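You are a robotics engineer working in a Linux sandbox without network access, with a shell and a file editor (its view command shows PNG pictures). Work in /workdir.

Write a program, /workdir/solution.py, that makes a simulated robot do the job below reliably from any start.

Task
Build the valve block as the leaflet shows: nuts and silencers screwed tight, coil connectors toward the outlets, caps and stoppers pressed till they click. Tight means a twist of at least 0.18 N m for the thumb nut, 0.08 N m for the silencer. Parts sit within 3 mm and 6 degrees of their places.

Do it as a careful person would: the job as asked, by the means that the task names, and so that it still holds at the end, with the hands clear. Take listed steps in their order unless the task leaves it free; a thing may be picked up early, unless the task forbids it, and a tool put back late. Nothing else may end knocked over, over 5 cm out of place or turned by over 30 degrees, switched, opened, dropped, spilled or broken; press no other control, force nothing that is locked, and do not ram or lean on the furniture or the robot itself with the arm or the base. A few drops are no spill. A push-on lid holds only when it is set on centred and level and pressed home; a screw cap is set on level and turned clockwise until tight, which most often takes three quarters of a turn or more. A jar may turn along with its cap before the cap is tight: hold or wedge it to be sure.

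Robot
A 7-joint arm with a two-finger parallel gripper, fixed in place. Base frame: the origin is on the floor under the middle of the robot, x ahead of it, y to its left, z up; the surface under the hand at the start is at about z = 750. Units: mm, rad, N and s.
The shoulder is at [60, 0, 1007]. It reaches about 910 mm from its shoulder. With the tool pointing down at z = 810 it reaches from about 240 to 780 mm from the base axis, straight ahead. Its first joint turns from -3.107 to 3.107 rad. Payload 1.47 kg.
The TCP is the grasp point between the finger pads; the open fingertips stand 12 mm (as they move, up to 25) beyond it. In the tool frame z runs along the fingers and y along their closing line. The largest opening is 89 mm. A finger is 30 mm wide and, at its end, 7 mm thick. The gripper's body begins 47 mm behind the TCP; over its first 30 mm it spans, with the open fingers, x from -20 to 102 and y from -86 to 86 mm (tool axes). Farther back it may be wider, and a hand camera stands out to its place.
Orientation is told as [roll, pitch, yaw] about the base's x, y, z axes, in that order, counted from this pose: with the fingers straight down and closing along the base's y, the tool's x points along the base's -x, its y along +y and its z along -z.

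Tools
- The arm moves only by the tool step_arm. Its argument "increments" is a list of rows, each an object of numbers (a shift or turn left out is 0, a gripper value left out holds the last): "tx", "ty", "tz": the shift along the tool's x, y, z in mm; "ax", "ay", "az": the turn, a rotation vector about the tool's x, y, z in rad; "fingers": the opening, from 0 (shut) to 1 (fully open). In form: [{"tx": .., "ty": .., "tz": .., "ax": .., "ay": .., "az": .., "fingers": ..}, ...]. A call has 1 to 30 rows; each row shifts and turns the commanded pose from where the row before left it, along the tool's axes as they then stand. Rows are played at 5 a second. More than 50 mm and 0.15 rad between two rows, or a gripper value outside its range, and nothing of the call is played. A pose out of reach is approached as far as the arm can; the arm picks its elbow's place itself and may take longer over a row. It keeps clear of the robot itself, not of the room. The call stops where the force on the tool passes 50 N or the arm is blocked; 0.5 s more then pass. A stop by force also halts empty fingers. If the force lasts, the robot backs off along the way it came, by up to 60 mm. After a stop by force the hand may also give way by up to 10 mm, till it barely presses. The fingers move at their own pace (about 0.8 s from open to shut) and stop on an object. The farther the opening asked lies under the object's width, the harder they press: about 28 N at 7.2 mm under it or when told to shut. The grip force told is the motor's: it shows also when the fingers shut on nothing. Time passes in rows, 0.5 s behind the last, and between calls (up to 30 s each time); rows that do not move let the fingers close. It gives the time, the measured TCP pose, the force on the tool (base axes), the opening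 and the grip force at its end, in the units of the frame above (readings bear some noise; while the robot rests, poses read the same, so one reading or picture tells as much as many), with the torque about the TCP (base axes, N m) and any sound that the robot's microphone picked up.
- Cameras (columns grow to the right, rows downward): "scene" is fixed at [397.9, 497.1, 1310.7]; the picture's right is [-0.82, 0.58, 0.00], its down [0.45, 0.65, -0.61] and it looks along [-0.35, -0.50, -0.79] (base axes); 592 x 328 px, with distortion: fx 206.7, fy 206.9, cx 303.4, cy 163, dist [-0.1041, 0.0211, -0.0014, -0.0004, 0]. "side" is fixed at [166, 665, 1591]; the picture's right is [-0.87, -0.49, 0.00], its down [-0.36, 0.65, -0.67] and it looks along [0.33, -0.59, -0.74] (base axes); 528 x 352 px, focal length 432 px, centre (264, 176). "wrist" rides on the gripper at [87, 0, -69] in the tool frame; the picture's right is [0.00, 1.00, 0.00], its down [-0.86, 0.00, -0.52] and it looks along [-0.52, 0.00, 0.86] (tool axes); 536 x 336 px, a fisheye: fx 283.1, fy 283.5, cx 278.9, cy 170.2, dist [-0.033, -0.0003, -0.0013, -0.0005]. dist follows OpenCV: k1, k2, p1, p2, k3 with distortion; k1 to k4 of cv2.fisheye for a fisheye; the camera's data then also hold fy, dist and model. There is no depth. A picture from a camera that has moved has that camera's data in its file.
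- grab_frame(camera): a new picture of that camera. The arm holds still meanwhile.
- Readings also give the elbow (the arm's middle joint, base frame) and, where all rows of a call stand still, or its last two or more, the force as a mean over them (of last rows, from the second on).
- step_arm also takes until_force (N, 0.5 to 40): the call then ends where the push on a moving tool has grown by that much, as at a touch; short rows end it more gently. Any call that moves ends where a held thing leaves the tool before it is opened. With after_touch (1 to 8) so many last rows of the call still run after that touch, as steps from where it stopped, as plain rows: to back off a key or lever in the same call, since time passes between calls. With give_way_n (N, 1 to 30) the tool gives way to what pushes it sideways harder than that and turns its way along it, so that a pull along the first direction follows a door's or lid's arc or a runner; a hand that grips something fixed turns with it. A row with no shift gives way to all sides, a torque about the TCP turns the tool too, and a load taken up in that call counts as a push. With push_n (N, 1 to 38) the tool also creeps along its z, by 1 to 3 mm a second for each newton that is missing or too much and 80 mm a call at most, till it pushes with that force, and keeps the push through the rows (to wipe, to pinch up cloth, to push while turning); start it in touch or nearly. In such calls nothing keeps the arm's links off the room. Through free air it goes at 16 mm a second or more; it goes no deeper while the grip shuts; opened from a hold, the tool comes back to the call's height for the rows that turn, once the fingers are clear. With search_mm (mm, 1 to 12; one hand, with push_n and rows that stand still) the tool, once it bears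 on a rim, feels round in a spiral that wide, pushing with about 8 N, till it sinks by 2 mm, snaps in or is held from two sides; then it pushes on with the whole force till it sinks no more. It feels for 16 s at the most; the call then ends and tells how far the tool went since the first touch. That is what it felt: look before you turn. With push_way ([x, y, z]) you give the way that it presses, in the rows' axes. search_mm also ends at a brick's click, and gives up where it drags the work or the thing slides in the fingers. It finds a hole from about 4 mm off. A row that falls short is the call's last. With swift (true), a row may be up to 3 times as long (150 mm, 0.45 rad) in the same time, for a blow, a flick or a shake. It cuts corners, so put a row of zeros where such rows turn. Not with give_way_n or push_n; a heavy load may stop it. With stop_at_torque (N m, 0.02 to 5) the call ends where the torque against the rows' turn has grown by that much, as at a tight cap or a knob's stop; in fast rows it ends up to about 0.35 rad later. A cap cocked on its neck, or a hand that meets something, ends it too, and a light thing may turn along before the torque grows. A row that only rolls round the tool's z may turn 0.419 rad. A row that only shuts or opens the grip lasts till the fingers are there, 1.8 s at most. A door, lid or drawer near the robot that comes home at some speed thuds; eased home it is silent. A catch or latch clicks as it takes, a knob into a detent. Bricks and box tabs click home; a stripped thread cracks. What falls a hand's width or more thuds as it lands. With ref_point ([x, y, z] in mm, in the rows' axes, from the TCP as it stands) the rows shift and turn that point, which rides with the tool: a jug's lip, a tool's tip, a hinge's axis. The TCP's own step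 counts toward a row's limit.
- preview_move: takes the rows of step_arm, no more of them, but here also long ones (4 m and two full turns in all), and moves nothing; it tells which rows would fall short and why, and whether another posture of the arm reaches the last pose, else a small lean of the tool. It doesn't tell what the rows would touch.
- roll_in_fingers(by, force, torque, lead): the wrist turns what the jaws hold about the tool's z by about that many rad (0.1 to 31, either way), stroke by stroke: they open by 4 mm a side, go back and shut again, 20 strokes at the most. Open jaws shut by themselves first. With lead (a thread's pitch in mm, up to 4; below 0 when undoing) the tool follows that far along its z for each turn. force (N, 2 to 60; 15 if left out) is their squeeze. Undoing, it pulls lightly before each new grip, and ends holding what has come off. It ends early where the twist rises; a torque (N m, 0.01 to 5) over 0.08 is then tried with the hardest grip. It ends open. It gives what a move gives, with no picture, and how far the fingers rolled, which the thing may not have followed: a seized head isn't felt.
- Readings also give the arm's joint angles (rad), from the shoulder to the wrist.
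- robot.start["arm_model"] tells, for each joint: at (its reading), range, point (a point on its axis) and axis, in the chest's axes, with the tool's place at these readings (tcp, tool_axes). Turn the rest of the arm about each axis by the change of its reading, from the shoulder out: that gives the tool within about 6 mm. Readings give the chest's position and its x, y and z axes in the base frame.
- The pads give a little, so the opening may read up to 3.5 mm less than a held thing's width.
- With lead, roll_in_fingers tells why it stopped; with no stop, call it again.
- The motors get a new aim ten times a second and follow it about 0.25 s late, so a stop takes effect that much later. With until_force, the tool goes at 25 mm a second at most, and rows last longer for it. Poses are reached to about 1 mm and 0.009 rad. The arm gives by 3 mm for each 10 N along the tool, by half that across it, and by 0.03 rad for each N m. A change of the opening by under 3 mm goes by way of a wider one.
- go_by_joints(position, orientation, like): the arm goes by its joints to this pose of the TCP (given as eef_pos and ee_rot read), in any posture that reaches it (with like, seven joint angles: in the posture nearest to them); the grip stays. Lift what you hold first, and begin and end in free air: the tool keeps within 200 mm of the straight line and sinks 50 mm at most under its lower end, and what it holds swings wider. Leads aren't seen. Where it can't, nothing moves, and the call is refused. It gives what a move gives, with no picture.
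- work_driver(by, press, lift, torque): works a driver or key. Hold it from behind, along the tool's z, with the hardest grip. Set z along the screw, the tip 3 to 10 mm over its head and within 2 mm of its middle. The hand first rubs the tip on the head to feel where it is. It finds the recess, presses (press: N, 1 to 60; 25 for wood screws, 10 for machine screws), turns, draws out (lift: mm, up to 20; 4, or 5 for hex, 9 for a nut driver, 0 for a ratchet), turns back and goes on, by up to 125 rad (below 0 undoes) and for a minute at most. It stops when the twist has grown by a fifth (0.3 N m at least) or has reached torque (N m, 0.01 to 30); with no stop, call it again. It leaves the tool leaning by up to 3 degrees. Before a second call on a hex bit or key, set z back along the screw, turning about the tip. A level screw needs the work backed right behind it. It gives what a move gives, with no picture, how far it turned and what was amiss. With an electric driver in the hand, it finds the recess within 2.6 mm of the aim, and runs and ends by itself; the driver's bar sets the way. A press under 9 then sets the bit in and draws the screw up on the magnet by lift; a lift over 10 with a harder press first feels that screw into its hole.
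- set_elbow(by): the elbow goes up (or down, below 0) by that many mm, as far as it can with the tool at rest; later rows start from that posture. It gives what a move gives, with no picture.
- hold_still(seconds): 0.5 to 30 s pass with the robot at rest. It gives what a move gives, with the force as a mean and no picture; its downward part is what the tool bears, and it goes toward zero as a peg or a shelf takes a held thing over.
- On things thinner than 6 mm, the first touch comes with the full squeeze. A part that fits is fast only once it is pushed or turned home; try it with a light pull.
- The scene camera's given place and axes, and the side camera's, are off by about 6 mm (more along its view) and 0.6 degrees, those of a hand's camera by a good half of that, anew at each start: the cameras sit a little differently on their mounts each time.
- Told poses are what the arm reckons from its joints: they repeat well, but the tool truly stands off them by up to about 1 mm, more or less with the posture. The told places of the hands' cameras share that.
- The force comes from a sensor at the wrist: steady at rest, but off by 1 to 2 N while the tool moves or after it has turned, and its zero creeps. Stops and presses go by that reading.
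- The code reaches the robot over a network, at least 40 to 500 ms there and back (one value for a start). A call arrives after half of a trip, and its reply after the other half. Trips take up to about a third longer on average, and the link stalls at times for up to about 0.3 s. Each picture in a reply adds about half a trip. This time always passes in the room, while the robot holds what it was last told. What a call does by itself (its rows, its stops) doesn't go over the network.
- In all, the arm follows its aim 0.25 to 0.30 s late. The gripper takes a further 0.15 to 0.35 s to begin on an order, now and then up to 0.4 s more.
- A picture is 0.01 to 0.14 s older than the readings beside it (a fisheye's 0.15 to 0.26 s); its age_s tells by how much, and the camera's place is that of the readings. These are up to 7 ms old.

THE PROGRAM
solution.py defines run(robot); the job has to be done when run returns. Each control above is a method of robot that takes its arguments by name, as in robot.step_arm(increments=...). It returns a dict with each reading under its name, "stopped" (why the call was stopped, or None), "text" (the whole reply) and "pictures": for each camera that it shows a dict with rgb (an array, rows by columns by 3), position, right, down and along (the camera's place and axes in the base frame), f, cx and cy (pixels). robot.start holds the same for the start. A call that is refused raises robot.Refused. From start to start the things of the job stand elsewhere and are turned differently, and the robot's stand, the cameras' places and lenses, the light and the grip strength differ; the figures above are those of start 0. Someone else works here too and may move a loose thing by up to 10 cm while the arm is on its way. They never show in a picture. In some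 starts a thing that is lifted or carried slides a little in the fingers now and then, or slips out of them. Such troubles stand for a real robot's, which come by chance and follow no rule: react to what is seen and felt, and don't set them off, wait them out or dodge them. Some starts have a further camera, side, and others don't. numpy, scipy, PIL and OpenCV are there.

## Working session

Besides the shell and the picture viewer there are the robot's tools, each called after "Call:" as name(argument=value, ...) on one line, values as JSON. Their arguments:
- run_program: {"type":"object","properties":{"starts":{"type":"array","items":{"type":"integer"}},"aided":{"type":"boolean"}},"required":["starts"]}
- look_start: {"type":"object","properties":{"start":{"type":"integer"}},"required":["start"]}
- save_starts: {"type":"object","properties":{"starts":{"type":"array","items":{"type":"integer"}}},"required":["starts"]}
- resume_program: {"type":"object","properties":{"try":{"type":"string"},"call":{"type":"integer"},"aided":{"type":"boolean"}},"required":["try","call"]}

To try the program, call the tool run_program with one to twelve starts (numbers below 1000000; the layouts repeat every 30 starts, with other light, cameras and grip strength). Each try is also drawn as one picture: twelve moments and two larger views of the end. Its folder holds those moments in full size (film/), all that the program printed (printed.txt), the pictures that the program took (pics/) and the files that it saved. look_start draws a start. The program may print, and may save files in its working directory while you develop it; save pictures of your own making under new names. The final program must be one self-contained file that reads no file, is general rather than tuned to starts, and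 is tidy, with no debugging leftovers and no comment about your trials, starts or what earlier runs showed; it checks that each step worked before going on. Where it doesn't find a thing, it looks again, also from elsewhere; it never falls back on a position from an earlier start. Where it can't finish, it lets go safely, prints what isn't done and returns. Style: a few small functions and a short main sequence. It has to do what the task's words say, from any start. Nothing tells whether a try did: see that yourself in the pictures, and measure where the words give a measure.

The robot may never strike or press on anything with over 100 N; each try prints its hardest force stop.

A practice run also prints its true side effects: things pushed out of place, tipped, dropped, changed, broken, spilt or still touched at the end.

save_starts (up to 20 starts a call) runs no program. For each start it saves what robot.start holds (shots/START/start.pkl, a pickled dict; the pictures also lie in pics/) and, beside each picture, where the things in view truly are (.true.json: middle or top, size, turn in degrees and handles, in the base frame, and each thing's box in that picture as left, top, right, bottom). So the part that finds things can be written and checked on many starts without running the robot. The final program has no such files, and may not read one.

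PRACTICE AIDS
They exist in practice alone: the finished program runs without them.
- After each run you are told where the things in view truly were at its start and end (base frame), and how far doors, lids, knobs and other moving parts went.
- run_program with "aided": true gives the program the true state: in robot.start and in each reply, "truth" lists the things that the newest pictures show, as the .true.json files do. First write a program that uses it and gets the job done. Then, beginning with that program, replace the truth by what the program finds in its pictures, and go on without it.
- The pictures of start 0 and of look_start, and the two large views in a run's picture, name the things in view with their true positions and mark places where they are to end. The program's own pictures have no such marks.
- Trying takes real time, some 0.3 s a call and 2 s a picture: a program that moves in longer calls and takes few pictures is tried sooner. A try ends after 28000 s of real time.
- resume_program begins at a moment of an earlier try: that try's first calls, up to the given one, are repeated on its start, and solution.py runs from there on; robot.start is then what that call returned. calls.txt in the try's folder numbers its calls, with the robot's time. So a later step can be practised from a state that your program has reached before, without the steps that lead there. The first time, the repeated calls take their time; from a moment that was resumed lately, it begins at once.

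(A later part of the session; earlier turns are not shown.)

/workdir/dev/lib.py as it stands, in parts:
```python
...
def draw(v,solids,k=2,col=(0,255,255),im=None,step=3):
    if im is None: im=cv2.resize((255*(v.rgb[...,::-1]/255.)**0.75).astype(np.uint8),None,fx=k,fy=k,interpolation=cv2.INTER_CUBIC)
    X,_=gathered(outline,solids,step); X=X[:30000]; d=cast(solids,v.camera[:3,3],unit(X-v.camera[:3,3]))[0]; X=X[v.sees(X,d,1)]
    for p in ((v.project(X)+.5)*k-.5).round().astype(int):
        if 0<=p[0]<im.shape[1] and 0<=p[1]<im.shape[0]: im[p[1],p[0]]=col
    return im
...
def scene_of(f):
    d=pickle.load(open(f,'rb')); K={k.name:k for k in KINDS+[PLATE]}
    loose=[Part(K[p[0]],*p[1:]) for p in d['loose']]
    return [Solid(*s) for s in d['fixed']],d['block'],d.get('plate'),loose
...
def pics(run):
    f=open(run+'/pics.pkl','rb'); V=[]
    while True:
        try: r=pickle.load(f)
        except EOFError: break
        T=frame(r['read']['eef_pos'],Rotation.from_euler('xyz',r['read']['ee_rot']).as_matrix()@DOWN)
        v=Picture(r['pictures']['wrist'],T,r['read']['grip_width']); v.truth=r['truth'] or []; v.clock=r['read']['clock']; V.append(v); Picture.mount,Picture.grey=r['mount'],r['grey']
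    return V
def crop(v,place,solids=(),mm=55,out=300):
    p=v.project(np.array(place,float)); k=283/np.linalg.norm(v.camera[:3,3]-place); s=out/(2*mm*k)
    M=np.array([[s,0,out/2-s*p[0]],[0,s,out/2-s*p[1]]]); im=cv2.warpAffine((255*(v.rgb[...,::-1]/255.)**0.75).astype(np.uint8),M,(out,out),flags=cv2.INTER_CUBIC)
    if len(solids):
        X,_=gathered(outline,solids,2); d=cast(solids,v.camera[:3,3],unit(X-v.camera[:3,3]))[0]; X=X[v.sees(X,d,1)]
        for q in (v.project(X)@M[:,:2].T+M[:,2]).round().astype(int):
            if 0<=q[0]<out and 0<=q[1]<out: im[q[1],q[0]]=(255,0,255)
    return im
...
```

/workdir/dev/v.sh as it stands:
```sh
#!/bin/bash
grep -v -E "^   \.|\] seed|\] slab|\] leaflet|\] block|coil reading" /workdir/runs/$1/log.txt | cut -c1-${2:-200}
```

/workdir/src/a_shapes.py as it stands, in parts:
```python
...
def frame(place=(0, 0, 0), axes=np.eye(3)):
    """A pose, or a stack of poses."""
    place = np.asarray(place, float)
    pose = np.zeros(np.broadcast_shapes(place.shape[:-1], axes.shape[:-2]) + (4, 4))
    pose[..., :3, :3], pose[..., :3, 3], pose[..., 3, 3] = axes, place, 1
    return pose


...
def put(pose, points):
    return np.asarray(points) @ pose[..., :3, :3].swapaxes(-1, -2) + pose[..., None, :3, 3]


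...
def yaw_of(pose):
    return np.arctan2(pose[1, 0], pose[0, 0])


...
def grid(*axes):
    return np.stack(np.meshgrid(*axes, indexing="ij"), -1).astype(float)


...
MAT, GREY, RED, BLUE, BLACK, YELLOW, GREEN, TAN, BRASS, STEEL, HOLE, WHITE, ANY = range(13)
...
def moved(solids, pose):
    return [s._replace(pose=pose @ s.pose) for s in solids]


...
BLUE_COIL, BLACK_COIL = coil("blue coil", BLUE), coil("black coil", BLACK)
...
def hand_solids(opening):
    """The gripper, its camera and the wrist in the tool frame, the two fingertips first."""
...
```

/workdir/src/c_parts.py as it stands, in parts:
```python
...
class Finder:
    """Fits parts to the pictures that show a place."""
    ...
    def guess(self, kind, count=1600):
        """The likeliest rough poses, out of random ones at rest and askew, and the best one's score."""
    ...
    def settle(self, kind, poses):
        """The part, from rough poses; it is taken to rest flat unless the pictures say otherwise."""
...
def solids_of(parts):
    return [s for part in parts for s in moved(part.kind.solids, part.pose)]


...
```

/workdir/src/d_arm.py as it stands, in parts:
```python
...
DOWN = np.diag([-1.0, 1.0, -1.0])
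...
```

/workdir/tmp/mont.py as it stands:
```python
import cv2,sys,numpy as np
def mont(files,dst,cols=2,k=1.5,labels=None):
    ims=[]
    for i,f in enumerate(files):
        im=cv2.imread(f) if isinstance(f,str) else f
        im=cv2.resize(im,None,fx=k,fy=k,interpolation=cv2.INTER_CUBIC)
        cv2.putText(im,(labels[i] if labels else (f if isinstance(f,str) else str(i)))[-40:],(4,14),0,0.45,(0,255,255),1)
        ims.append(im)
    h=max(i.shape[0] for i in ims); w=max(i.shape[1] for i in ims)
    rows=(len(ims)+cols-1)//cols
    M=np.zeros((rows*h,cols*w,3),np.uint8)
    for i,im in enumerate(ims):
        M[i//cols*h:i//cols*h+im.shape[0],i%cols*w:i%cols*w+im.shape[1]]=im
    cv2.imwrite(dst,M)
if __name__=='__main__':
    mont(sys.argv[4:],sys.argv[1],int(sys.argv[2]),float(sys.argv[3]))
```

```bash
cd /workdir; grep -v -E "\] seed" runs/019_start154/log.txt | grep -n -B14 -A16 "fingers met" | cut -c1-210 | head -60
```

```text
362-   . picture 90
363-   . [572.8, -303.5, 872.4] [-0.002, -0.152, 0.373] F [0.7, -0.5, 0.0] Tz 0.03 w 0.0 22.5 J [-0.1  0.5 -0.5  1.7  0.5  0.9  1.9]  
364-   . picture 91
365-   . [605.1, -295.5, 872.7] [-0.002, -0.15, -3.016] F [0.0, -0.2, 0.0] Tz 0.01 w 0.0 23.5 J [-0.4  0.7 -0.1  1.3 -0.   1.3 -0.6]  
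366-   . picture 92
367-[880] refit blue coil [ 606.6  -370.26  770.67] moved [-0.13  0.26  0.14] st None q 0.668 TRUE noid coil [610.0, -366.0, 767.0] y144.0 t34
368-[880] grasp blue coil cost 67.257 w 30.0 39.0 direct False lean -13.493 stretch 589.546 wind -1.434
369-   . [610.7, -363.5, 831.9] [0.003, -0.236, -2.204] F [-0.1, 0.2, 0.1] Tz 0.01 w 38.7 0.0 J [-0.5  0.8 -0.   1.2 -0.3  1.1 -1.3]  
370-   . picture 93
371-[886] stayed 1120.585 2034.239 TRUE noid coil [610.0, -366.0, 767.0] y144.0 t34
372-   . [611.2, -364.5, 796.9] [0.002, -0.237, -2.204] F [-0.2, -0.9, 0.6] Tz 0.05 w 38.7 0.0 J [-0.5  0.9 -0.   1.3 -0.3  1.1 -1.3] stopped in row 11: the force on the tool changed b 
373-   . [611.3, -364.0, 797.2] [0.003, -0.236, -2.204] F [-0.1, -1.0, 0.6] Tz 0.02 w 38.7 0.1 J [-0.5  0.9 -0.   1.3 -0.3  1.1 -1.3] stopped in row 2: the force on the tool changed by 
374-[890] met at [ 0.06 -0.19  6.26]
375-   . [610.6, -362.8, 836.6] [0.003, -0.236, -2.204] F [-0.1, -0.2, 0.1] Tz -0.01 w 38.7 0.0 J [-0.5  0.8 -0.   1.2 -0.3  1.1 -1.3]  
376:[892] TROUBLE the fingers met something on their way to a blue coil
377-   . [610.1, -338.9, 969.2] [0.0, -0.149, -2.529] F [-0.3, 0.1, -0.2] Tz 0.0 w 38.7 0.1 J [-0.5  0.7 -0.   1.  -0.1  1.5 -1.1]  
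378-   . picture 94
379-   . [563.8, -433.8, 980.5] [0.003, 0.099, 2.304] F [0.0, -0.1, 0.2] Tz -0.01 w 38.7 0.0 J [-0.6  0.6 -0.2  1.2  0.1  1.3  0.1]  
380-   . picture 95
381-   . [514.4, -326.2, 969.5] [0.0, -0.147, 0.368] F [0.5, -0.4, -0.1] Tz 0.02 w 38.7 0.1 J [-0.2  0.3 -0.5  1.7  0.3  1.1  1.9]  
382-   . picture 96
383-   . [545.9, -287.8, 969.3] [-0.002, -0.155, -0.112] F [0.6, -0.5, 0.0] Tz 0.02 w 38.7 0.1 J [-0.1  0.2 -0.5  1.8  0.2  1.   2.6]  
384-   . picture 97
385-   . [458.9, -310.0, 865.8] [-0.002, 0.103, 0.281] F [0.5, -0.1, -0.1] Tz 0.01 w 38.7 0.1 J [-0.1  0.3 -0.5  2.   0.1  0.9  2.1]  
386-   . picture 98
387-   . [511.3, -345.5, 867.1] [0.0, -0.154, 1.244] F [0.0, -0.3, 0.0] Tz 0.0 w 38.7 0.1 J [-0.4  0.5 -0.3  1.7  0.3  1.1  1. ]  
388-   . picture 99
389-[914] refit blue coil [ 442.35 -313.9   765.  ] moved [0.34 0.13 0.  ] st 0 q 0.579 TRUE noid coil [444.0, -320.0, 765.0] y19.0 t0
390-[914] grasp blue coil cost 11.655 w 30.0 42.0 direct True lean 0.0 stretch 419.738 wind 0.544
391-   . [442.3, -313.3, 817.8] [0.002, 0.003, 1.909] F [0.0, -0.1, 0.1] Tz 0.0 w 42.0 0.1 J [-0.4  0.3 -0.3  2.1  0.1  0.7  0.5]  
392-   . picture 100
```

```bash
cd /workdir; grep -v -E "\] seed" runs/019_start168/log.txt | grep -n -B12 -A14 "fingers met" | cut -c1-190 | grep -v "picture" | head -60
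```

```text
558-   . [538.1, -166.6, 863.5] [0.0, -0.152, 1.663] F [1.6, -1.2, 0.4] Tz 0.02 w 39.2 0.0 J [-0.2  0.3 -0.2  2.   0.2  1.   1. ]  
560-[1159] refit black coil [ 611.96 -154.87  765.  ] moved [-0.27 -0.06  0.  ] st 2 q 0.413 TRUE noid coil [606.0, -153.0, 765.0] y-132.0 t90
561-[1159] grasp black coil cost 238.542 w 30.0 42.0 direct False lean -0.0 stretch 497.589 wind -0.097
562-   . [611.8, -154.7, 817.4] [0.003, 0.0, 2.963] F [0.0, -0.1, 0.0] Tz 0.0 w 42.5 0.1 J [-0.3  0.5  0.   1.8 -0.   0.8 -0.1]  
564-[1165] stayed 694.646 1906.024 TRUE noid coil [606.0, -153.0, 765.0] y-132.0 t90
565-   . [612.2, -154.3, 782.1] [0.005, 0.0, 2.963] F [0.2, 0.0, 0.3] Tz 0.0 w 42.5 0.0 J [-0.3  0.6  0.   1.8 -0.   0.8 -0.1] stopped in row 10: the force on the tool changed b 
566-   . [612.3, -154.4, 782.1] [0.005, 0.0, 2.963] F [-0.1, -0.1, 0.0] Tz 0.0 w 42.5 0.1 J [-0.3  0.6  0.   1.8 -0.   0.8 -0.1] stopped in row 2: the force on the tool changed by 
567-[1169] met at [0.34 0.47 4.53]
568-   . [612.0, -155.1, 822.2] [0.003, 0.002, 2.963] F [0.0, -0.1, -0.3] Tz -0.01 w 42.5 0.1 J [-0.3  0.5  0.   1.8 -0.   0.8 -0.1]  
569:[1170] TROUBLE the fingers met something on their way to a black coil
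570-   . [628.0, -155.5, 970.7] [-0.002, 0.103, 3.114] F [0.2, 0.1, -0.6] Tz 0.0 w 42.5 0.1 J [-0.3  0.3  0.1  1.6  0.   1.1 -0.2]  
572-   . [547.9, -77.9, 959.8] [-0.003, -0.152, -1.725] F [1.7, -1.5, 0.7] Tz -0.06 w 42.5 0.1 J [-0.3  0.1  0.2  2.  -0.2  1.1 -1.4]  
574-   . [543.6, -227.7, 960.1] [0.0, -0.152, 1.66] F [1.6, -1.2, 0.4] Tz 0.02 w 42.5 0.0 J [-0.4  0.3 -0.1  1.7  0.2  1.3  0.9]  
576-   . [512.6, -139.9, 960.2] [0.0, -0.152, 0.693] F [4.3, -2.7, 1.2] Tz 0.08 w 42.5 0.1 J [-0.2 -0.  -0.1  2.1  0.2  1.   2. ]  
578-   . [607.6, -157.3, 863.2] [0.0, -0.152, 0.693] F [4.4, -2.9, 1.3] Tz 0.09 w 42.5 0.0 J [-0.3  0.4 -0.1  1.9  0.2  0.8  2. ]  
580-   . [699.9, -139.2, 851.6] [0.003, 0.398, 1.178] F [3.1, -2.1, 1.5] Tz -0.24 w 42.5 0.1 J [-0.   0.9 -0.1  1.1 -0.3  1.3  2. ]  
582-   . [600.5, -67.1, 881.4] [0.003, 0.402, 0.696] F [4.5, -3.2, 1.9] Tz -0.34 w 42.5 0.2 J [ 0.1  0.6 -0.2  1.5 -0.2  1.4  2.5]  
--
661-   . [540.8, -129.9, 864.0] [-0.002, -0.15, 1.178] F [3.0, -2.0, 0.6] Tz 0.06 w 39.2 0.1 J [-0.3  0.2 -0.1  2.1  0.2  0.8  1.5]  
663-[1315] refit black coil [ 612.09 -154.85  765.  ] moved [ 0.1  -0.44  0.  ] st 2 q 0.392 TRUE noid coil [606.0, -153.0, 765.0] y-132.0 t90
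664-[1315] grasp black coil cost 239.222 w 30.0 42.0 direct False lean 0.0 stretch 497.704 wind -0.092
665-   . [612.8, -154.5, 817.3] [0.0, -0.002, 2.957] F [0.0, 0.3, -0.1] Tz 0.01 w 42.5 0.1 J [-0.4  0.5  0.2  1.8 -0.1  0.8 -0. ]  
667-[1321] stayed 606.446 1948.672 TRUE noid coil [606.0, -153.0, 765.0] y-132.0 t90
668-   . [612.5, -154.6, 782.2] [0.002, -0.003, 2.955] F [-0.7, -0.1, 0.7] Tz -0.01 w 42.5 0.1 J [-0.4  0.6  0.1  1.8 -0.1  0.8 -0. ] stopped in row 10: the force on the tool changed b 
669-   . [612.4, -154.7, 782.2] [0.002, -0.003, 2.957] F [-0.2, 0.0, 0.0] Tz 0.0 w 42.5 0.1 J [-0.4  0.6  0.1  1.8 -0.1  0.8 -0. ] stopped in row 2: the force on the tool changed by 
670-[1325] met at [0.31 0.15 4.63]
671-   . [612.1, -154.9, 822.4] [0.0, -0.002, 2.957] F [-0.1, 0.3, 0.4] Tz 0.0 w 42.5 0.1 J [-0.4  0.5  0.2  1.8 -0.1  0.9 -0. ]  
672:[1326] TROUBLE the fingers met something on their way to a black coil
673-   . [626.9, -163.1, 970.4] [-0.002, 0.101, 2.63] F [0.5, 0.1, 0.1] Tz 0.0 w 42.5 0.0 J [-0.4  0.3  0.1  1.6 -0.1  1.1  0.3]  
675-   . [590.7, -56.5, 960.5] [0.002, -0.152, -2.204] F [0.5, -0.7, 0.6] Tz -0.02 w 42.5 0.1 J [-0.3  0.3  0.3  1.7 -0.2  1.3 -0.9]  
677-   . [511.3, -163.8, 959.6] [0.002, -0.15, -0.758] F [4.2, -3.1, 1.9] Tz -0.03 w 42.5 0.0 J [-0.6 -0.1  0.2  2.2 -0.1  0.9 -2.7]  
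679-   . [543.3, -227.5, 959.1] [-0.002, -0.155, 1.663] F [1.4, -1.2, 0.5] Tz 0.02 w 42.5 0.1 J [-0.5  0.3  0.1  1.7  0.1  1.3  0.9]  
680-   . [543.2, -227.4, 959.3] [-0.004, -0.155, 1.665] F [1.5, -1.2, 0.6] Tz 0.02 w 42.5 0.2 J [-0.5  0.3  0.1  1.7  0.1  1.3  0.9]  
682-   . [611.9, -159.2, 862.4] [0.002, -0.15, 1.658] F [1.9, -1.3, 0.6] Tz 0.03 w 42.5 0.0 J [-0.4  0.5  0.1  1.7  0.1  1.   1.1]  
684-   . [649.0, -73.7, 851.5] [-0.004, 0.4, 2.143] F [1.1, -0.2, 0.6] Tz -0.04 w 42.5 0.0 J [-0.   0.4 -0.   1.9 -0.5  0.6  1.4]  
686-   . [550.0, -107.1, 861.7] [0.0, 0.098, 1.176] F [3.0, -2.1, 1.7] Tz -0.07 w 42.5 0.1 J [-0.1  0.2 -0.1  2.  -0.1  0.9  1.8]  
```

```bash
cd /workdir; dev/v.sh 019_start168 170 | awk -F'[][]' '$2>=1120 && $2<=1480' | grep -v -E "hold|first touch|searched"; cat > tmp/k2.py <<'E'
exec(open('/workdir/dev/lib.py').read())
run='runs/019_start168'
V=pics(run); fixed,block,_,loose=scene_of(run+'/s0.pkl'); print(block[:3,3],yaw_of(block))
at=np.array([612,-155,765.])
P=[v for v in V if 1140<v.clock<=1166]
F=Finder(P[:-1],at,fixed); p=F.settle(BLACK_COIL,F.guess(BLACK_COIL)[0]); print(p.pose,p.stance,p.quality)
S=[s for s in fixed if s.paint!=MAT]+solids_of([p])
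ims=[crop(v,at,(),70,330) for v in P]+[crop(v,at,S,70,330) for v in P]
cv2.imwrite('tmp/k2.png',mont(ims,len(P)))
E
python3 tmp/k2.py
```

```text
[1144] SITS? blue coil [-0.43 -0.33 -0.29] turn 0.948 q 0.521 TRUE noid coil [560.0, -81.0, 807.0] y-90.0 t0
[1159] refit black coil [ 611.96 -154.87  765.  ] moved [-0.27 -0.06  0.  ] st 2 q 0.413 TRUE noid coil [606.0, -153.0, 765.0] y-132.0 t90
[1159] grasp black coil cost 238.542 w 30.0 42.0 direct False lean -0.0 stretch 497.589 wind -0.097
[1165] stayed 694.646 1906.024 TRUE noid coil [606.0, -153.0, 765.0] y-132.0 t90
[1169] met at [0.34 0.47 4.53]
[1170] TROUBLE the fingers met something on their way to a black coil
[1199] refit black coil [ 612.37 -154.24  765.  ] moved [0.3  0.42 0.  ] st 2 q 0.398 TRUE noid coil [606.0, -153.0, 765.0] y-132.0 t90
[1199] grasp black coil cost 258.416 w 30.0 42.0 direct False lean -20.0 stretch 593.446 wind -0.085
[1204] stayed 160.307 1833.905 TRUE noid coil [606.0, -153.0, 765.0] y-132.0 t90
[1204] TROUBLE a black coil was moved
[1233] refit black coil [ 601.56 -450.72  765.  ] moved [-0.42 -0.27  0.  ] st 0 q 0.389 TRUE noid coil [605.0, -445.0, 765.0] y153.0 t0
[1233] grasp black coil cost 18.529 w 30.0 42.0 direct True lean -0.0 stretch 629.272 wind 1.355
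[1239] stayed 783.423 1877.621 TRUE noid coil [605.0, -445.0, 765.0] y153.0 t0
[1243] gripped 30.0 off [ 0.44 -0.08  0.33]
[1264] SITS? black coil [-0.1  -0.12 -0.37] turn 1.496 q 0.368 TRUE noid coil [560.0, -27.0, 807.0] y-90.0 t0
[1270] refit blue coil [ 447.89 -207.06  765.  ] moved [-0.16 -0.93  0.  ] st 0 q 0.61 TRUE noid coil [447.0, -200.0, 765.0] y-170.0 t0
[1270] grasp blue coil cost 10.929 w 30.0 42.0 direct True lean -0.0 stretch 364.893 wind 0.904
[1276] stayed 1272.63 1873.722 TRUE noid coil [447.0, -200.0, 765.0] y-170.0 t0
[1279] gripped 30.0 off [-0.29  0.26 -0.07]
[1299] SITS? blue coil [-0.18  0.29  0.39] turn 0.692 q 0.522 TRUE noid coil [560.0, 27.0, 807.0] y-90.0 t0
[1315] refit black coil [ 612.09 -154.85  765.  ] moved [ 0.1  -0.44  0.  ] st 2 q 0.392 TRUE noid coil [606.0, -153.0, 765.0] y-132.0 t90
[1315] grasp black coil cost 239.222 w 30.0 42.0 direct False lean 0.0 stretch 497.704 wind -0.092
[1321] stayed 606.446 1948.672 TRUE noid coil [606.0, -153.0, 765.0] y-132.0 t90
[1325] met at [0.31 0.15 4.63]
[1326] TROUBLE the fingers met something on their way to a black coil
[1364] refit black coil [ 612.07 -154.71  765.  ] moved [ 0.07 -0.05  0.  ] st 2 q 0.416 TRUE noid coil [606.0, -153.0, 765.0] y-132.0 t90
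[1364] grasp black coil cost 258.331 w 30.0 42.0 direct False lean -20.0 stretch 594.461 wind -0.086
[1369] stayed 184.319 1830.438 TRUE noid coil [606.0, -153.0, 765.0] y-132.0 t90
[1369] TROUBLE a black coil was moved
[1399] refit black coil [ 612.27 -154.43  765.  ] moved [0.21 0.14 0.  ] st 2 q 0.399 TRUE noid coil [606.0, -153.0, 765.0] y-132.0 t90
[1399] grasp black coil cost 264.433 w 30.0 42.0 direct False lean 20.0 stretch 411.565 wind -0.125
[1404] stayed 564.992 1813.083 TRUE noid coil [606.0, -153.0, 765.0] y-132.0 t90
[1409] gripped 30.0 off [-0.25  0.03 -0.33]
[1410] rest [430.   300.25 765.  ] lean 20.0 drop 0.0 stretch 382.196 wind 1.462
[1419] set down [0.4  0.14 0.1 ]
[1421] straighten [ 0.   0.3  0.8  2.2 -0.8  0.8  2. ]
[1440] refit black coil [429.87 300.71 765.  ] moved [-0.13  0.46  0.  ] st 2 q 0.4 TRUE noid coil [425.0, 304.0, 765.0] y146.0 t90
[1440] grasp black coil cost 164.694 w 30.0 42.0 direct False lean -40.0 stretch 382.382 wind -1.499
[1445] stayed 601.206 2095.909 TRUE noid coil [425.0, 304.0, 765.0] y146.0 t90
[1450] gripped 30.0 off [-0.35  0.57 -0.42]
[1451] rest [390.   360.25 765.  ] lean 50.0 drop 0.0 stretch 559.275 wind -2.403
[1459] set down [-0.19  0.89  0.63]
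[1473] refit black coil [390.62 360.9  765.  ] moved [0.62 0.65 0.  ] st 1 q 0.399 TRUE noid coil [390.0, 361.0, 771.0] y-11.0 t90
[1473] grasp black coil cost 72.982 w 30.0 42.0 direct False lean -40.0 stretch 582.542 wind -0.402
[1476] stayed 491.701 2096.607 TRUE noid coil [390.0, 361.0, 771.0] y-11.0 t90
[545.39  -0.71 782.  ] -0.0018294745647247962
[[   0.98   -0.      0.17  611.98]
 [  -0.17    0.      0.98 -154.86]
 [  -0.     -1.      0.    765.  ]
 [   0.      0.      0.      1.  ]] 2 0.4349642097223028Traceback (most recent call last):
  File "/workdir/tmp/k2.py", line 9, in <module>
    cv2.imwrite('tmp/k2.png',mont(ims,len(P)))
                             ~~~~^^^^^^^^^^^^
  File "/workdir/tmp/mont.py", line 14, in mont
    cv2.imwrite(dst,M)
    ~~~~~~~~~~~^^^^^^^
cv2.error: OpenCV(4.12.0) :-1: error: (-5:Bad argument) in function 'imwrite'
> Overload resolution failed:
>  - Expected 'filename' to be a str or path-like object
>  - Expected 'filename' to be a str or path-like object
```

```bash
cd /workdir; cat tmp/mont.py; sed -i "s#cv2.imwrite('tmp/k2.png',mont(ims,len(P)))#cv2.imwrite('tmp/k2.png',np.vstack([np.hstack(ims[:len(P)]),np.hstack(ims[len(P):])]))#" tmp/k2.py; python3 tmp/k2.py >/dev/null && echo ok
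```

```text
import cv2,sys,numpy as np
def mont(files,dst,cols=2,k=1.5,labels=None):
    ims=[]
    for i,f in enumerate(files):
        im=cv2.imread(f) if isinstance(f,str) else f
        im=cv2.resize(im,None,fx=k,fy=k,interpolation=cv2.INTER_CUBIC)
        cv2.putText(im,(labels[i] if labels else (f if isinstance(f,str) else str(i)))[-40:],(4,14),0,0.45,(0,255,255),1)
        ims.append(im)
    h=max(i.shape[0] for i in ims); w=max(i.shape[1] for i in ims)
    rows=(len(ims)+cols-1)//cols
    M=np.zeros((rows*h,cols*w,3),np.uint8)
    for i,im in enumerate(ims):
        M[i//cols*h:i//cols*h+im.shape[0],i%cols*w:i%cols*w+im.shape[1]]=im
    cv2.imwrite(dst,M)
if __name__=='__main__':
    mont(sys.argv[4:],sys.argv[1],int(sys.argv[2]),float(sys.argv[3]))
ok
```

View /workdir/tmp/k2.png

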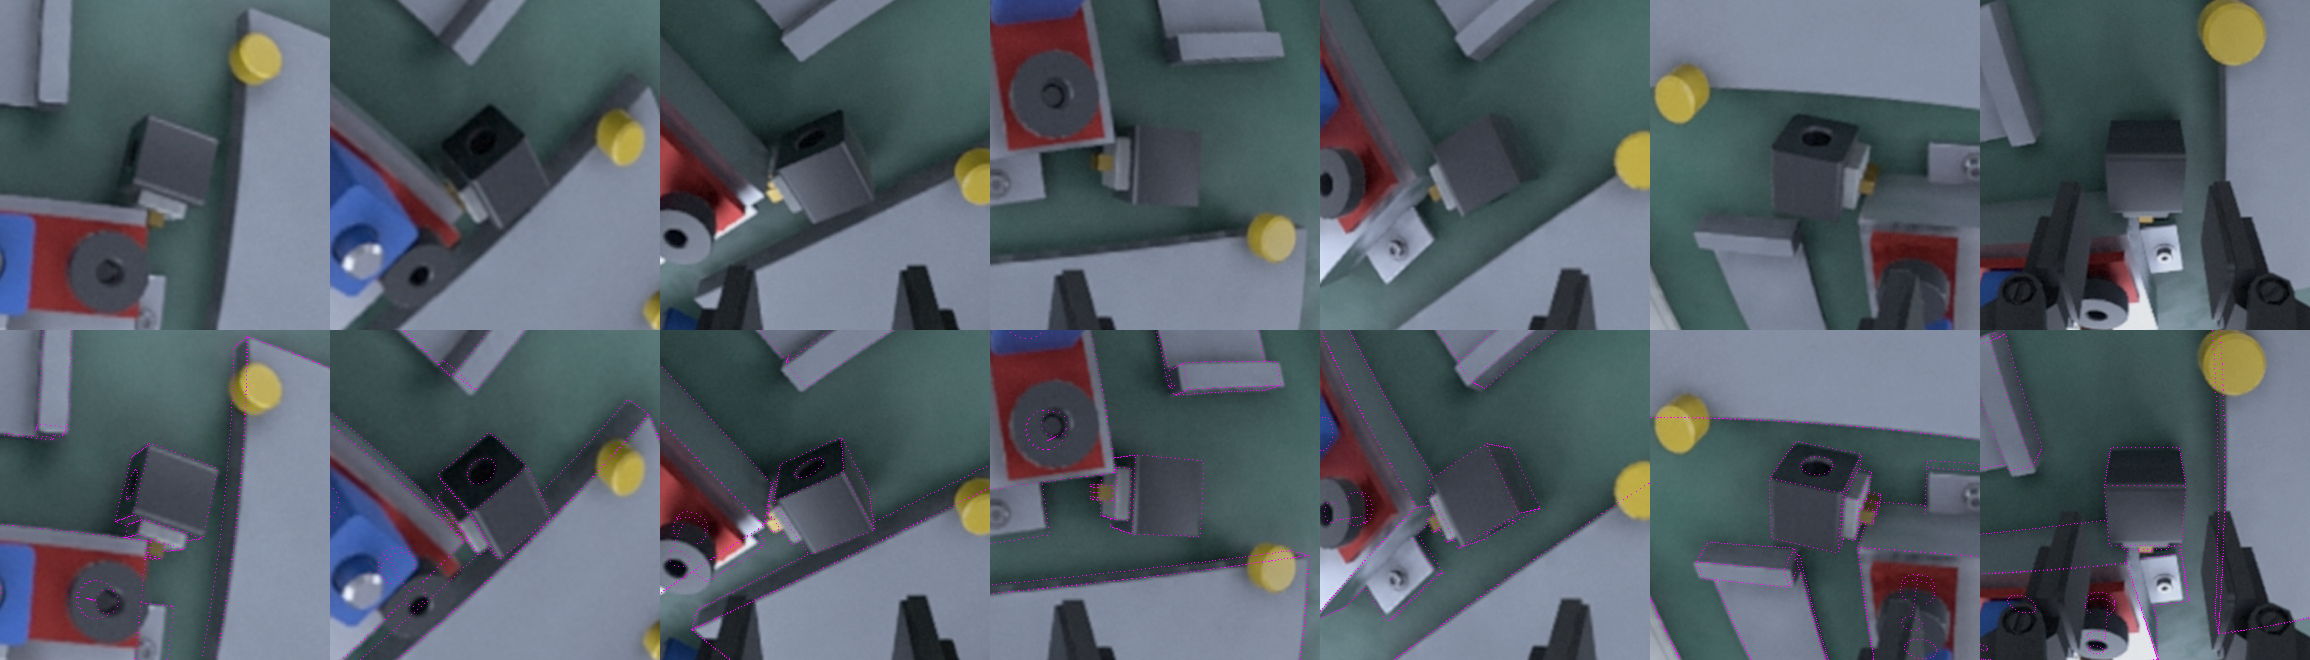

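```bash
cd /workdir; cat > tmp/k3.py <<'E'
exec(open('/workdir/dev/lib.py').read())
for run,tp,rot,w in (('runs/019_start168',[612.2,-154.3,782.1],[0.005,0,2.963],42.5),('runs/019_start154',[611.2,-364.5,796.9],[0.002,-0.237,-2.204],38.7)):
    V=pics(run); fixed,block,_,loose=scene_of(run+'/s0.pkl')
    T=frame(tp,Rotation.from_euler('xyz',rot).as_matrix()@DOWN)
    tray=[s for s in fixed if abs(s.half[0]-100.25)<.1][0]
    print('tray',tray.pose[:3,3],np.degrees(yaw_of(tray.pose)))
    print({t['name']:(t['centre'],t['yaw'],t.get('size')) for v in V for t in v.truth if 'tray' in t['name']})
    for s in hand_solids(w)[:4]:
        c=put(T@s.pose,grid(*[(-1,1)]*3).reshape(-1,3)*s.half); l=put(np.linalg.inv(tray.pose),c)
        print(np.round(l.min(0),1),np.round(l.max(0),1))
E
python3 tmp/k3.py; grep -n "force on the tool changed" runs/019_start168/calls.txt | head -3; head -5 runs/019_start168/calls.txt | cut -c1-200
```

```text
tray [ 590.03 -292.69  757.85] -3.425373542100052
{}
[  1.5 158.7   0.7] [ 32.1 169.3  18.7]
[ -4.4 109.5   0.9] [ 26.2 120.1  18.9]
[  1.5 158.8  18.6] [ 32.6 173.3  38.7]
[ -4.9 105.6  18.9] [ 26.2 120.2  39. ]
tray [ 589.74 -499.93  757.85] 0.01282059582861986
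{}
[-11.7 130.6  12.2] [ 13.7 161.6  36.8]
[ 25.2 103.5  12.3] [ 50.6 134.6  36.9]
[-12.4 134.   29.7] [ 16.5 167.8  56.2]
[ 27.7 104.6  29.8] [ 56.5 138.4  56.3]
1 2.9 s step_arm
2 5.8 s go_by_joints
3 5.9 s preview_move
4 6.8 s step_arm
5 8.8 s step_arm
```

```bash
cd /workdir; cat > tmp/k4.py <<'E'
exec(open('/workdir/dev/lib.py').read())
run='runs/019_start168'
V=pics(run)
v=[v for v in V if 1163<v.clock<=1166][0]
S=moved(hand_solids(v.opening)[:8],v.tool)
k=5
im=cv2.resize((255*(v.rgb[...,::-1]/255.)**0.5).astype(np.uint8),None,fx=k,fy=k,interpolation=cv2.INTER_CUBIC)
a=im.copy(); b=draw(v,S,k,im=im,step=0.7)
cv2.imwrite('tmp/k4.png',np.vstack([a[150*k:,150*k:410*k],b[150*k:,150*k:410*k]]))
E
python3 tmp/k4.py && echo ok
```

```text
ok
```

View /workdir/tmp/k4.png

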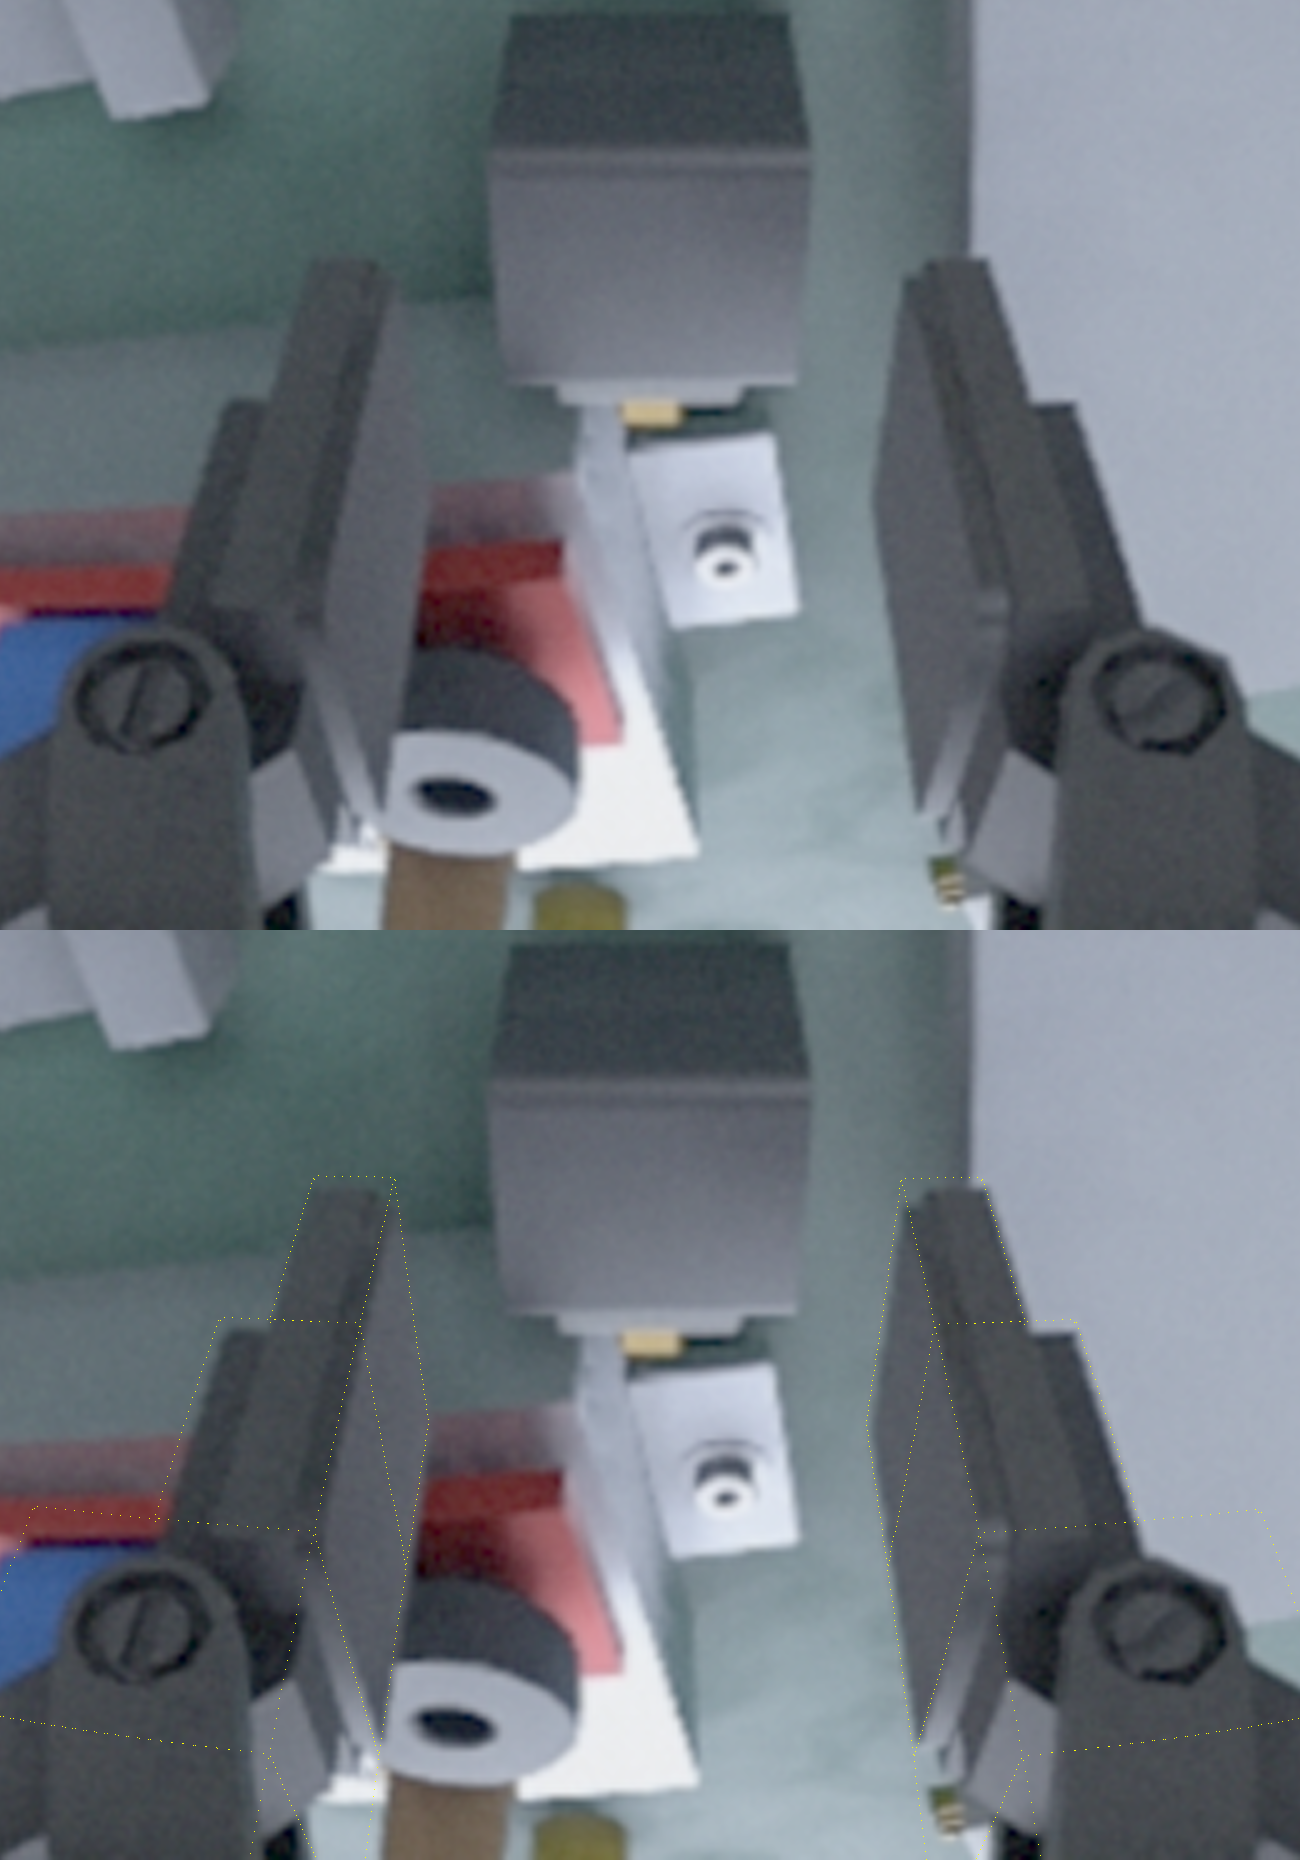

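```bash
cd /workdir; for f in runs/01[679]_*/log.txt; do grep -v -E "^   \.|\] seed" $f | grep -B3 -E "TROUBLE a .* was moved" | grep -E "refit|stayed" | sed "s#^#$(dirname $f | cut -c6-) #" | cut -c1-150; done; echo; cat runs/01[679]_*/log.txt | grep TROUBLE | sed 's/^\[[0-9]*\] //' | sort | uniq -c | sort -rn
```

```text
016_start0 [300] refit thumb nut [603.51 261.79 782.  ] moved [-0.21  0.62  0.  ] st 0 q 0.589 TRUE none
016_start0 [303] stayed -507.223 993.869 [-1.26  1.12  0.  ] TRUE none
016_start27 [1136] refit black coil [ 709.85 -195.64  765.  ] moved [0.2  0.18 0.  ] st 0 q 0.433 TRUE noid coil [708.0, -202.0, 765.0] y-10.0 t0
016_start27 [1140] stayed -945.035 1886.958 [ 1.43 -0.43  0.  ] TRUE none
017_start120 [1352] refit cap [ 487.13 -452.4   757.  ] moved [ 0.21 -0.06  0.  ] st 0 q 0.773 TRUE coil cap [487.0, -452.0, 757.0] y32.0 t0
017_start120 [1355] stayed -458.466 669.077 TRUE none
017_start123 [158] stayed -48.17 1223.918 TRUE cartridge [470.0, 182.0, 760.0] y-166.0 t98
017_start123 [614] refit thumb nut [622.25 333.25 782.  ] moved [0.19 0.2  0.  ] st 0 q 0.41 TRUE thumb nut [622.0, 333.0, 782.0] y144.0 t0
017_start123 [617] stayed 61.671 990.914 TRUE thumb nut [622.0, 333.0, 782.0] y144.0 t0
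017_start127 [310] refit plate [470.1  240.81 755.19] moved [ 0.1   1.16 -0.81] st 0 q 0.965 TRUE ing plate [470.0, 241.0, 753.0] y-79.0 t0
017_start127 [318] stayed 0.058 [2.23 0.09 0.  ] 0.02
017_start130 [1644] refit cap [704.67 -40.65 757.  ] moved [ 0.25 -0.82  0.  ] st 0 q 0.745 TRUE coil cap [705.0, -40.0, 757.0] y177.0 t0
017_start130 [1649] stayed -500.313 669.095 TRUE none
017_start136 [705] refit plate [662.24 129.7  772.47] moved [ 1.5  -0.29  0.9 ] st 0 q 0.851 TRUE ing plate [662.0, 130.0, 769.0] y-91.0 t0
017_start136 [711] stayed 0.467 [ 0.13 -1.88  0.  ] -0.001
017_start136 [797] refit plate [565.97 100.14 790.5 ] moved [-0.72 -1.23 -2.45] st 0 q 0.8 TRUE ing plate [567.0, 100.0, 789.0] y-90.0 t0
017_start136 [802] stayed 0.425 [ 0.46 -1.66  0.  ] -0.001
017_start136 [925] refit plate [564.81  99.76 790.74] moved [-1.71  0.79 -2.1 ] st 0 q 0.796 TRUE ing plate [566.0, 100.0, 789.0] y-90.0 t0
017_start136 [932] stayed 0.436 [ 0.93 -1.    0.  ] -0.001
019_start163 [1266] refit blue coil [ 747.68 -224.8   765.  ] moved [-0.02  0.38  0.  ] st 0 q 0.683 TRUE noid coil [750.0, -220.0, 765.0] y156.0 t0
019_start163 [1269] stayed -1151.282 1829.286 TRUE none
019_start168 [1199] refit black coil [ 612.37 -154.24  765.  ] moved [0.3  0.42 0.  ] st 2 q 0.398 TRUE noid coil [606.0, -153.0, 765.0] y-132.0 t90
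019_start168 [1204] stayed 160.307 1833.905 TRUE noid coil [606.0, -153.0, 765.0] y-132.0 t90
019_start168 [1364] refit black coil [ 612.07 -154.71  765.  ] moved [ 0.07 -0.05  0.  ] st 2 q 0.416 TRUE noid coil [606.0, -153.0, 765.0] y-132.0 t9
019_start168 [1369] stayed 184.319 1830.438 TRUE noid coil [606.0, -153.0, 765.0] y-132.0 t90

     24 TROUBLE the camera cannot be brought to a place
     16 TROUBLE a pose is out of reach
     13 TROUBLE the fingers do not hold the cartridge
     12 TROUBLE redo False True
      9 TROUBLE the fingers do not hold the blue coil
      7 TROUBLE the thumb nut did not go in
      7 TROUBLE redo False False
      5 TROUBLE the fingers do not hold the black coil
      5 TROUBLE no plate was found
      4 TROUBLE the fingers do not hold the silencer
      4 TROUBLE the fingers do not hold the plate
      4 TROUBLE a plate was moved
      3 TROUBLE a black coil was moved
      2 TROUBLE the plate does not sit in its place
      2 TROUBLE the fingers met something on their way to a black coil
      2 TROUBLE the fingers do not hold the stopper
      2 TROUBLE the fingers do not hold the cap
      2 TROUBLE the cartridge did not go in
      2 TROUBLE a thumb nut was moved
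      2 TROUBLE a thumb nut is no longer where it was
      2 TROUBLE a cap was moved
      2 TROUBLE a cap is no longer where it was
      1 TROUBLE the thumb nut does not sit in its place
      1 TROUBLE the hand cannot get to a plate
      1 TROUBLE the hand cannot get to a black coil
      1 TROUBLE the fingers met something on their way to a cap
      1 TROUBLE the fingers met something on their way to a blue coil
      1 TROUBLE the fingers do not hold the thumb nut
      1 TROUBLE the cartridge does not sit in its place
      1 TROUBLE no cap could be brought upright
      1 TROUBLE a stopper is no longer where it was
      1 TROUBLE a cartridge was moved
      1 TROUBLE a blue coil was moved
```

```bash
cd /workdir; cat runs/01[679]_*/log.txt | grep "rolled" | grep -v "^   \." | sed 's/^\[[0-9]*\] rolled [-0-9.a-zA-Z ]*\?//' | cut -c1-100 | sed 's/[0-9.]\+/N/g' | sort | uniq -c | sort -rn | head -20; grep -v "picture" runs/019_start136/log.txt | awk '/^\[361\]/{f=1} f' | head -40 | cut -c1-330
```

```text
    250 
      2 , and hold nothing None
[361] refit thumb nut [394.32 374.63 758.  ] moved [ 4.32 18.72 -5.7 ] st 0 q 0.317 TRUE none
[361] grasp thumb nut cost 14.622 w 27.4 39.4 direct True lean -0.0 stretch 426.548 wind 1.889
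   . [394.1, 375.2, 804.5] [0.0, -0.003, 2.094] F [-0.1, 0.1, 0.0] Tz 0.01 w 39.5 0.0 J [ 0.3  0.4  0.5  2.1 -0.3  0.7  2.1]  
[364] stayed 271.523 992.642 TRUE none
   . [394.1, 375.2, 778.8] [0.0, -0.003, 2.094] F [0.1, -0.1, -0.2] Tz 0.0 w 39.5 0.1 J [ 0.3  0.5  0.5  2.1 -0.3  0.7  2.1]  
   . [394.1, 375.2, 779.0] [0.0, -0.003, 2.094] F [0.0, -0.1, 0.3] Tz 0.01 w 28.0 27.8 J [ 0.3  0.5  0.5  2.1 -0.3  0.7  2.1]  
[367] gripped 28.0 off [-0.22  0.57 -0.27]
   . [394.2, 374.7, 804.0] [0.0, -0.003, 2.094] F [0.3, 0.3, -0.4] Tz 0.0 w 28.0 27.9 J [ 0.3  0.4  0.5  2.1 -0.3  0.7  2.1]  
   . [563.8, -23.3, 842.5] [0.002, 0.0, -3.14] F [0.3, 0.1, -0.4] Tz 0.0 w 28.0 27.9 J [-0.3  0.3  0.3  2.1 -0.1  0.8  0. ]  
[372] hold thumb nut true off [  1.59  42.34 -23.5 ] tilt 0
   . [564.7, -23.6, 839.7] [0.002, 0.002, -3.14] F [0.1, 0.1, -0.4] Tz 0.0 w 28.0 28.6 J [-0.3  0.3  0.3  2.1 -0.1  0.8  0. ]  
   . [564.9, -24.2, 820.8] [0.002, 0.002, -3.14] F [0.8, 0.3, 0.5] Tz 0.0 w 28.0 28.0 J [-0.4  0.3  0.3  2.1 -0.2  0.7  0.1] stopped in row 9: the force on the tool changed by 
[376] first touch [ 1.   -0.14 -0.2 ]
   . [563.7, -23.9, 824.7] [-0.011, -0.005, 0.344] F [-0.1, -0.6, 1.4] Tz -0.01 w 41.5 0.1 J [ 0.3  0.3 -0.3  2.1  0.1  0.7  2.6]  {'fingers rolled': 18.5, 'strokes': 7}
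[440] rolled 18.5  None
   . [563.2, -25.8, 826.9] [-0.012, -0.023, -0.37] F [-0.2, -0.6, 1.8] Tz -0.02 w 26.8 0.0 J [ 0.9  0.5 -1.   2.1  0.6  0.8  3.1]  {'fingers rolled': 16.406, 'strokes': 6}
[512] rolled 16.406  None
   . [564.4, -25.5, 827.0] [-0.021, -0.03, -0.199] F [0.0, -0.8, 1.6] Tz -0.03 w 26.0 0.0 J [ 0.6  0.4 -0.7  2.1  0.3  0.7  3.1]  {'fingers rolled': 12.392, 'strokes': 5}
[577] rolled 12.392  None
   . [562.5, -25.6, 828.1] [-0.016, -0.024, -0.213] F [-0.2, -0.7, 1.7] Tz -0.03 w 26.5 0.1 J [ 0.7  0.4 -0.8  2.1  0.4  0.8  3.1]  {'fingers rolled': 12.566, 'strokes': 5}
[638] rolled 12.566  None
   . [562.5, -25.5, 828.1] [-0.016, -0.024, -0.213] F [0.1, -0.8, 1.6] Tz -0.03 w 36.5 0.2 J [ 0.7  0.4 -0.8  2.1  0.4  0.8  3.1]  
   . [562.0, -26.1, 860.9] [-0.015, -0.026, -0.213] F [-0.2, -0.6, 1.6] Tz -0.04 w 36.5 0.0 J [ 0.8  0.4 -0.9  2.1  0.3  0.8  3.1]  
[641] straighten [ 0.8  0.4 -0.9  2.1  0.3  0.8  3.1]
   . [519.2, -18.7, 1026.6] [-0.002, 0.0, 0.651] F [0.1, -0.3, 0.9] Tz -0.03 w 36.5 0.0 J [ 1.2 -0.2 -1.1  1.9 -0.2  1.3  2.6]  
   . [518.3, 37.6, 1026.8] [0.0, -0.001, -1.016] F [-0.2, -0.3, 0.7] Tz -0.03 w 36.5 0.1 J [ 0.2 -0.1 -0.1  1.9 -0.   1.3 -2. ]  
   . [627.3, 14.0, 894.0] [-0.003, -0.148, -1.016] F [-0.1, -0.1, 0.9] Tz -0.02 w 36.5 0.1 J [ 0.1  0.3 -0.   1.8 -0.2  0.9 -2. ]  
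   . [641.2, -68.6, 880.0] [0.002, 0.4, -1.494] F [0.3, -0.1, 0.6] Tz -0.01 w 36.5 0.1 J [-0.3  0.6  0.   1.5  0.4  1.2 -2.1]  
[655] SITS? thumb nut [-0.72 -1.35 -5.72] turn 0 q 0.374 TRUE none
   . [513.1, -75.8, 893.7] [0.003, -0.15, 2.368] F [0.4, -0.3, 0.2] Tz -0.03 w 36.5 0.0 J [ 0.1  0.2 -0.3  2.1  0.1  1.1  0.5]  
   . [492.1, -10.9, 894.5] [0.002, -0.15, 1.403] F [0.3, -0.6, 0.7] Tz -0.02 w 36.5 0.2 J [ 0.2 -0.  -0.3  2.3  0.2  0.9  1.5]  
[664] SITS? thumb nut [-0.48 -1.48 -4.86] turn 0 q 0.359 TRUE none
[664] TROUBLE redo False True
[664] grasp thumb nut cost 23.493 w 27.4 39.4 direct True lean 0.0 stretch 432.608 wind 1.651
   . [564.3, -25.6, 841.1] [0.0, 0.0, 1.441] F [0.2, -0.2, 0.4] Tz -0.03 w 39.5 0.0 J [ 0.3  0.3 -0.3  2.1  0.1  0.8  1.6]  
[667] stayed 374.943 992.078 TRUE none
   . [564.4, -25.6, 817.7] [0.0, 0.0, 1.441] F [0.0, -0.1, -0.1] Tz 0.0 w 39.5 0.0 J [ 0.2  0.3 -0.3  2.1  0.2  0.7  1.5]  
   . [564.4, -25.5, 817.9] [0.0, 0.0, 1.441] F [-0.1, -0.1, 0.1] Tz 0.0 w 28.0 27.9 J [ 0.2  0.3 -0.3  2.1  0.2  0.7  1.5]  
[670] gripped 28.0 off [ 0.33  0.07 -0.01]
   . [564.4, -25.5, 817.9] [0.0, 0.0, 1.441] F [0.0, 0.0, 0.2] Tz 0.0 w 28.0 27.9 J [ 0.2  0.3 -0.3  2.1  0.2  0.7  1.5]  
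```

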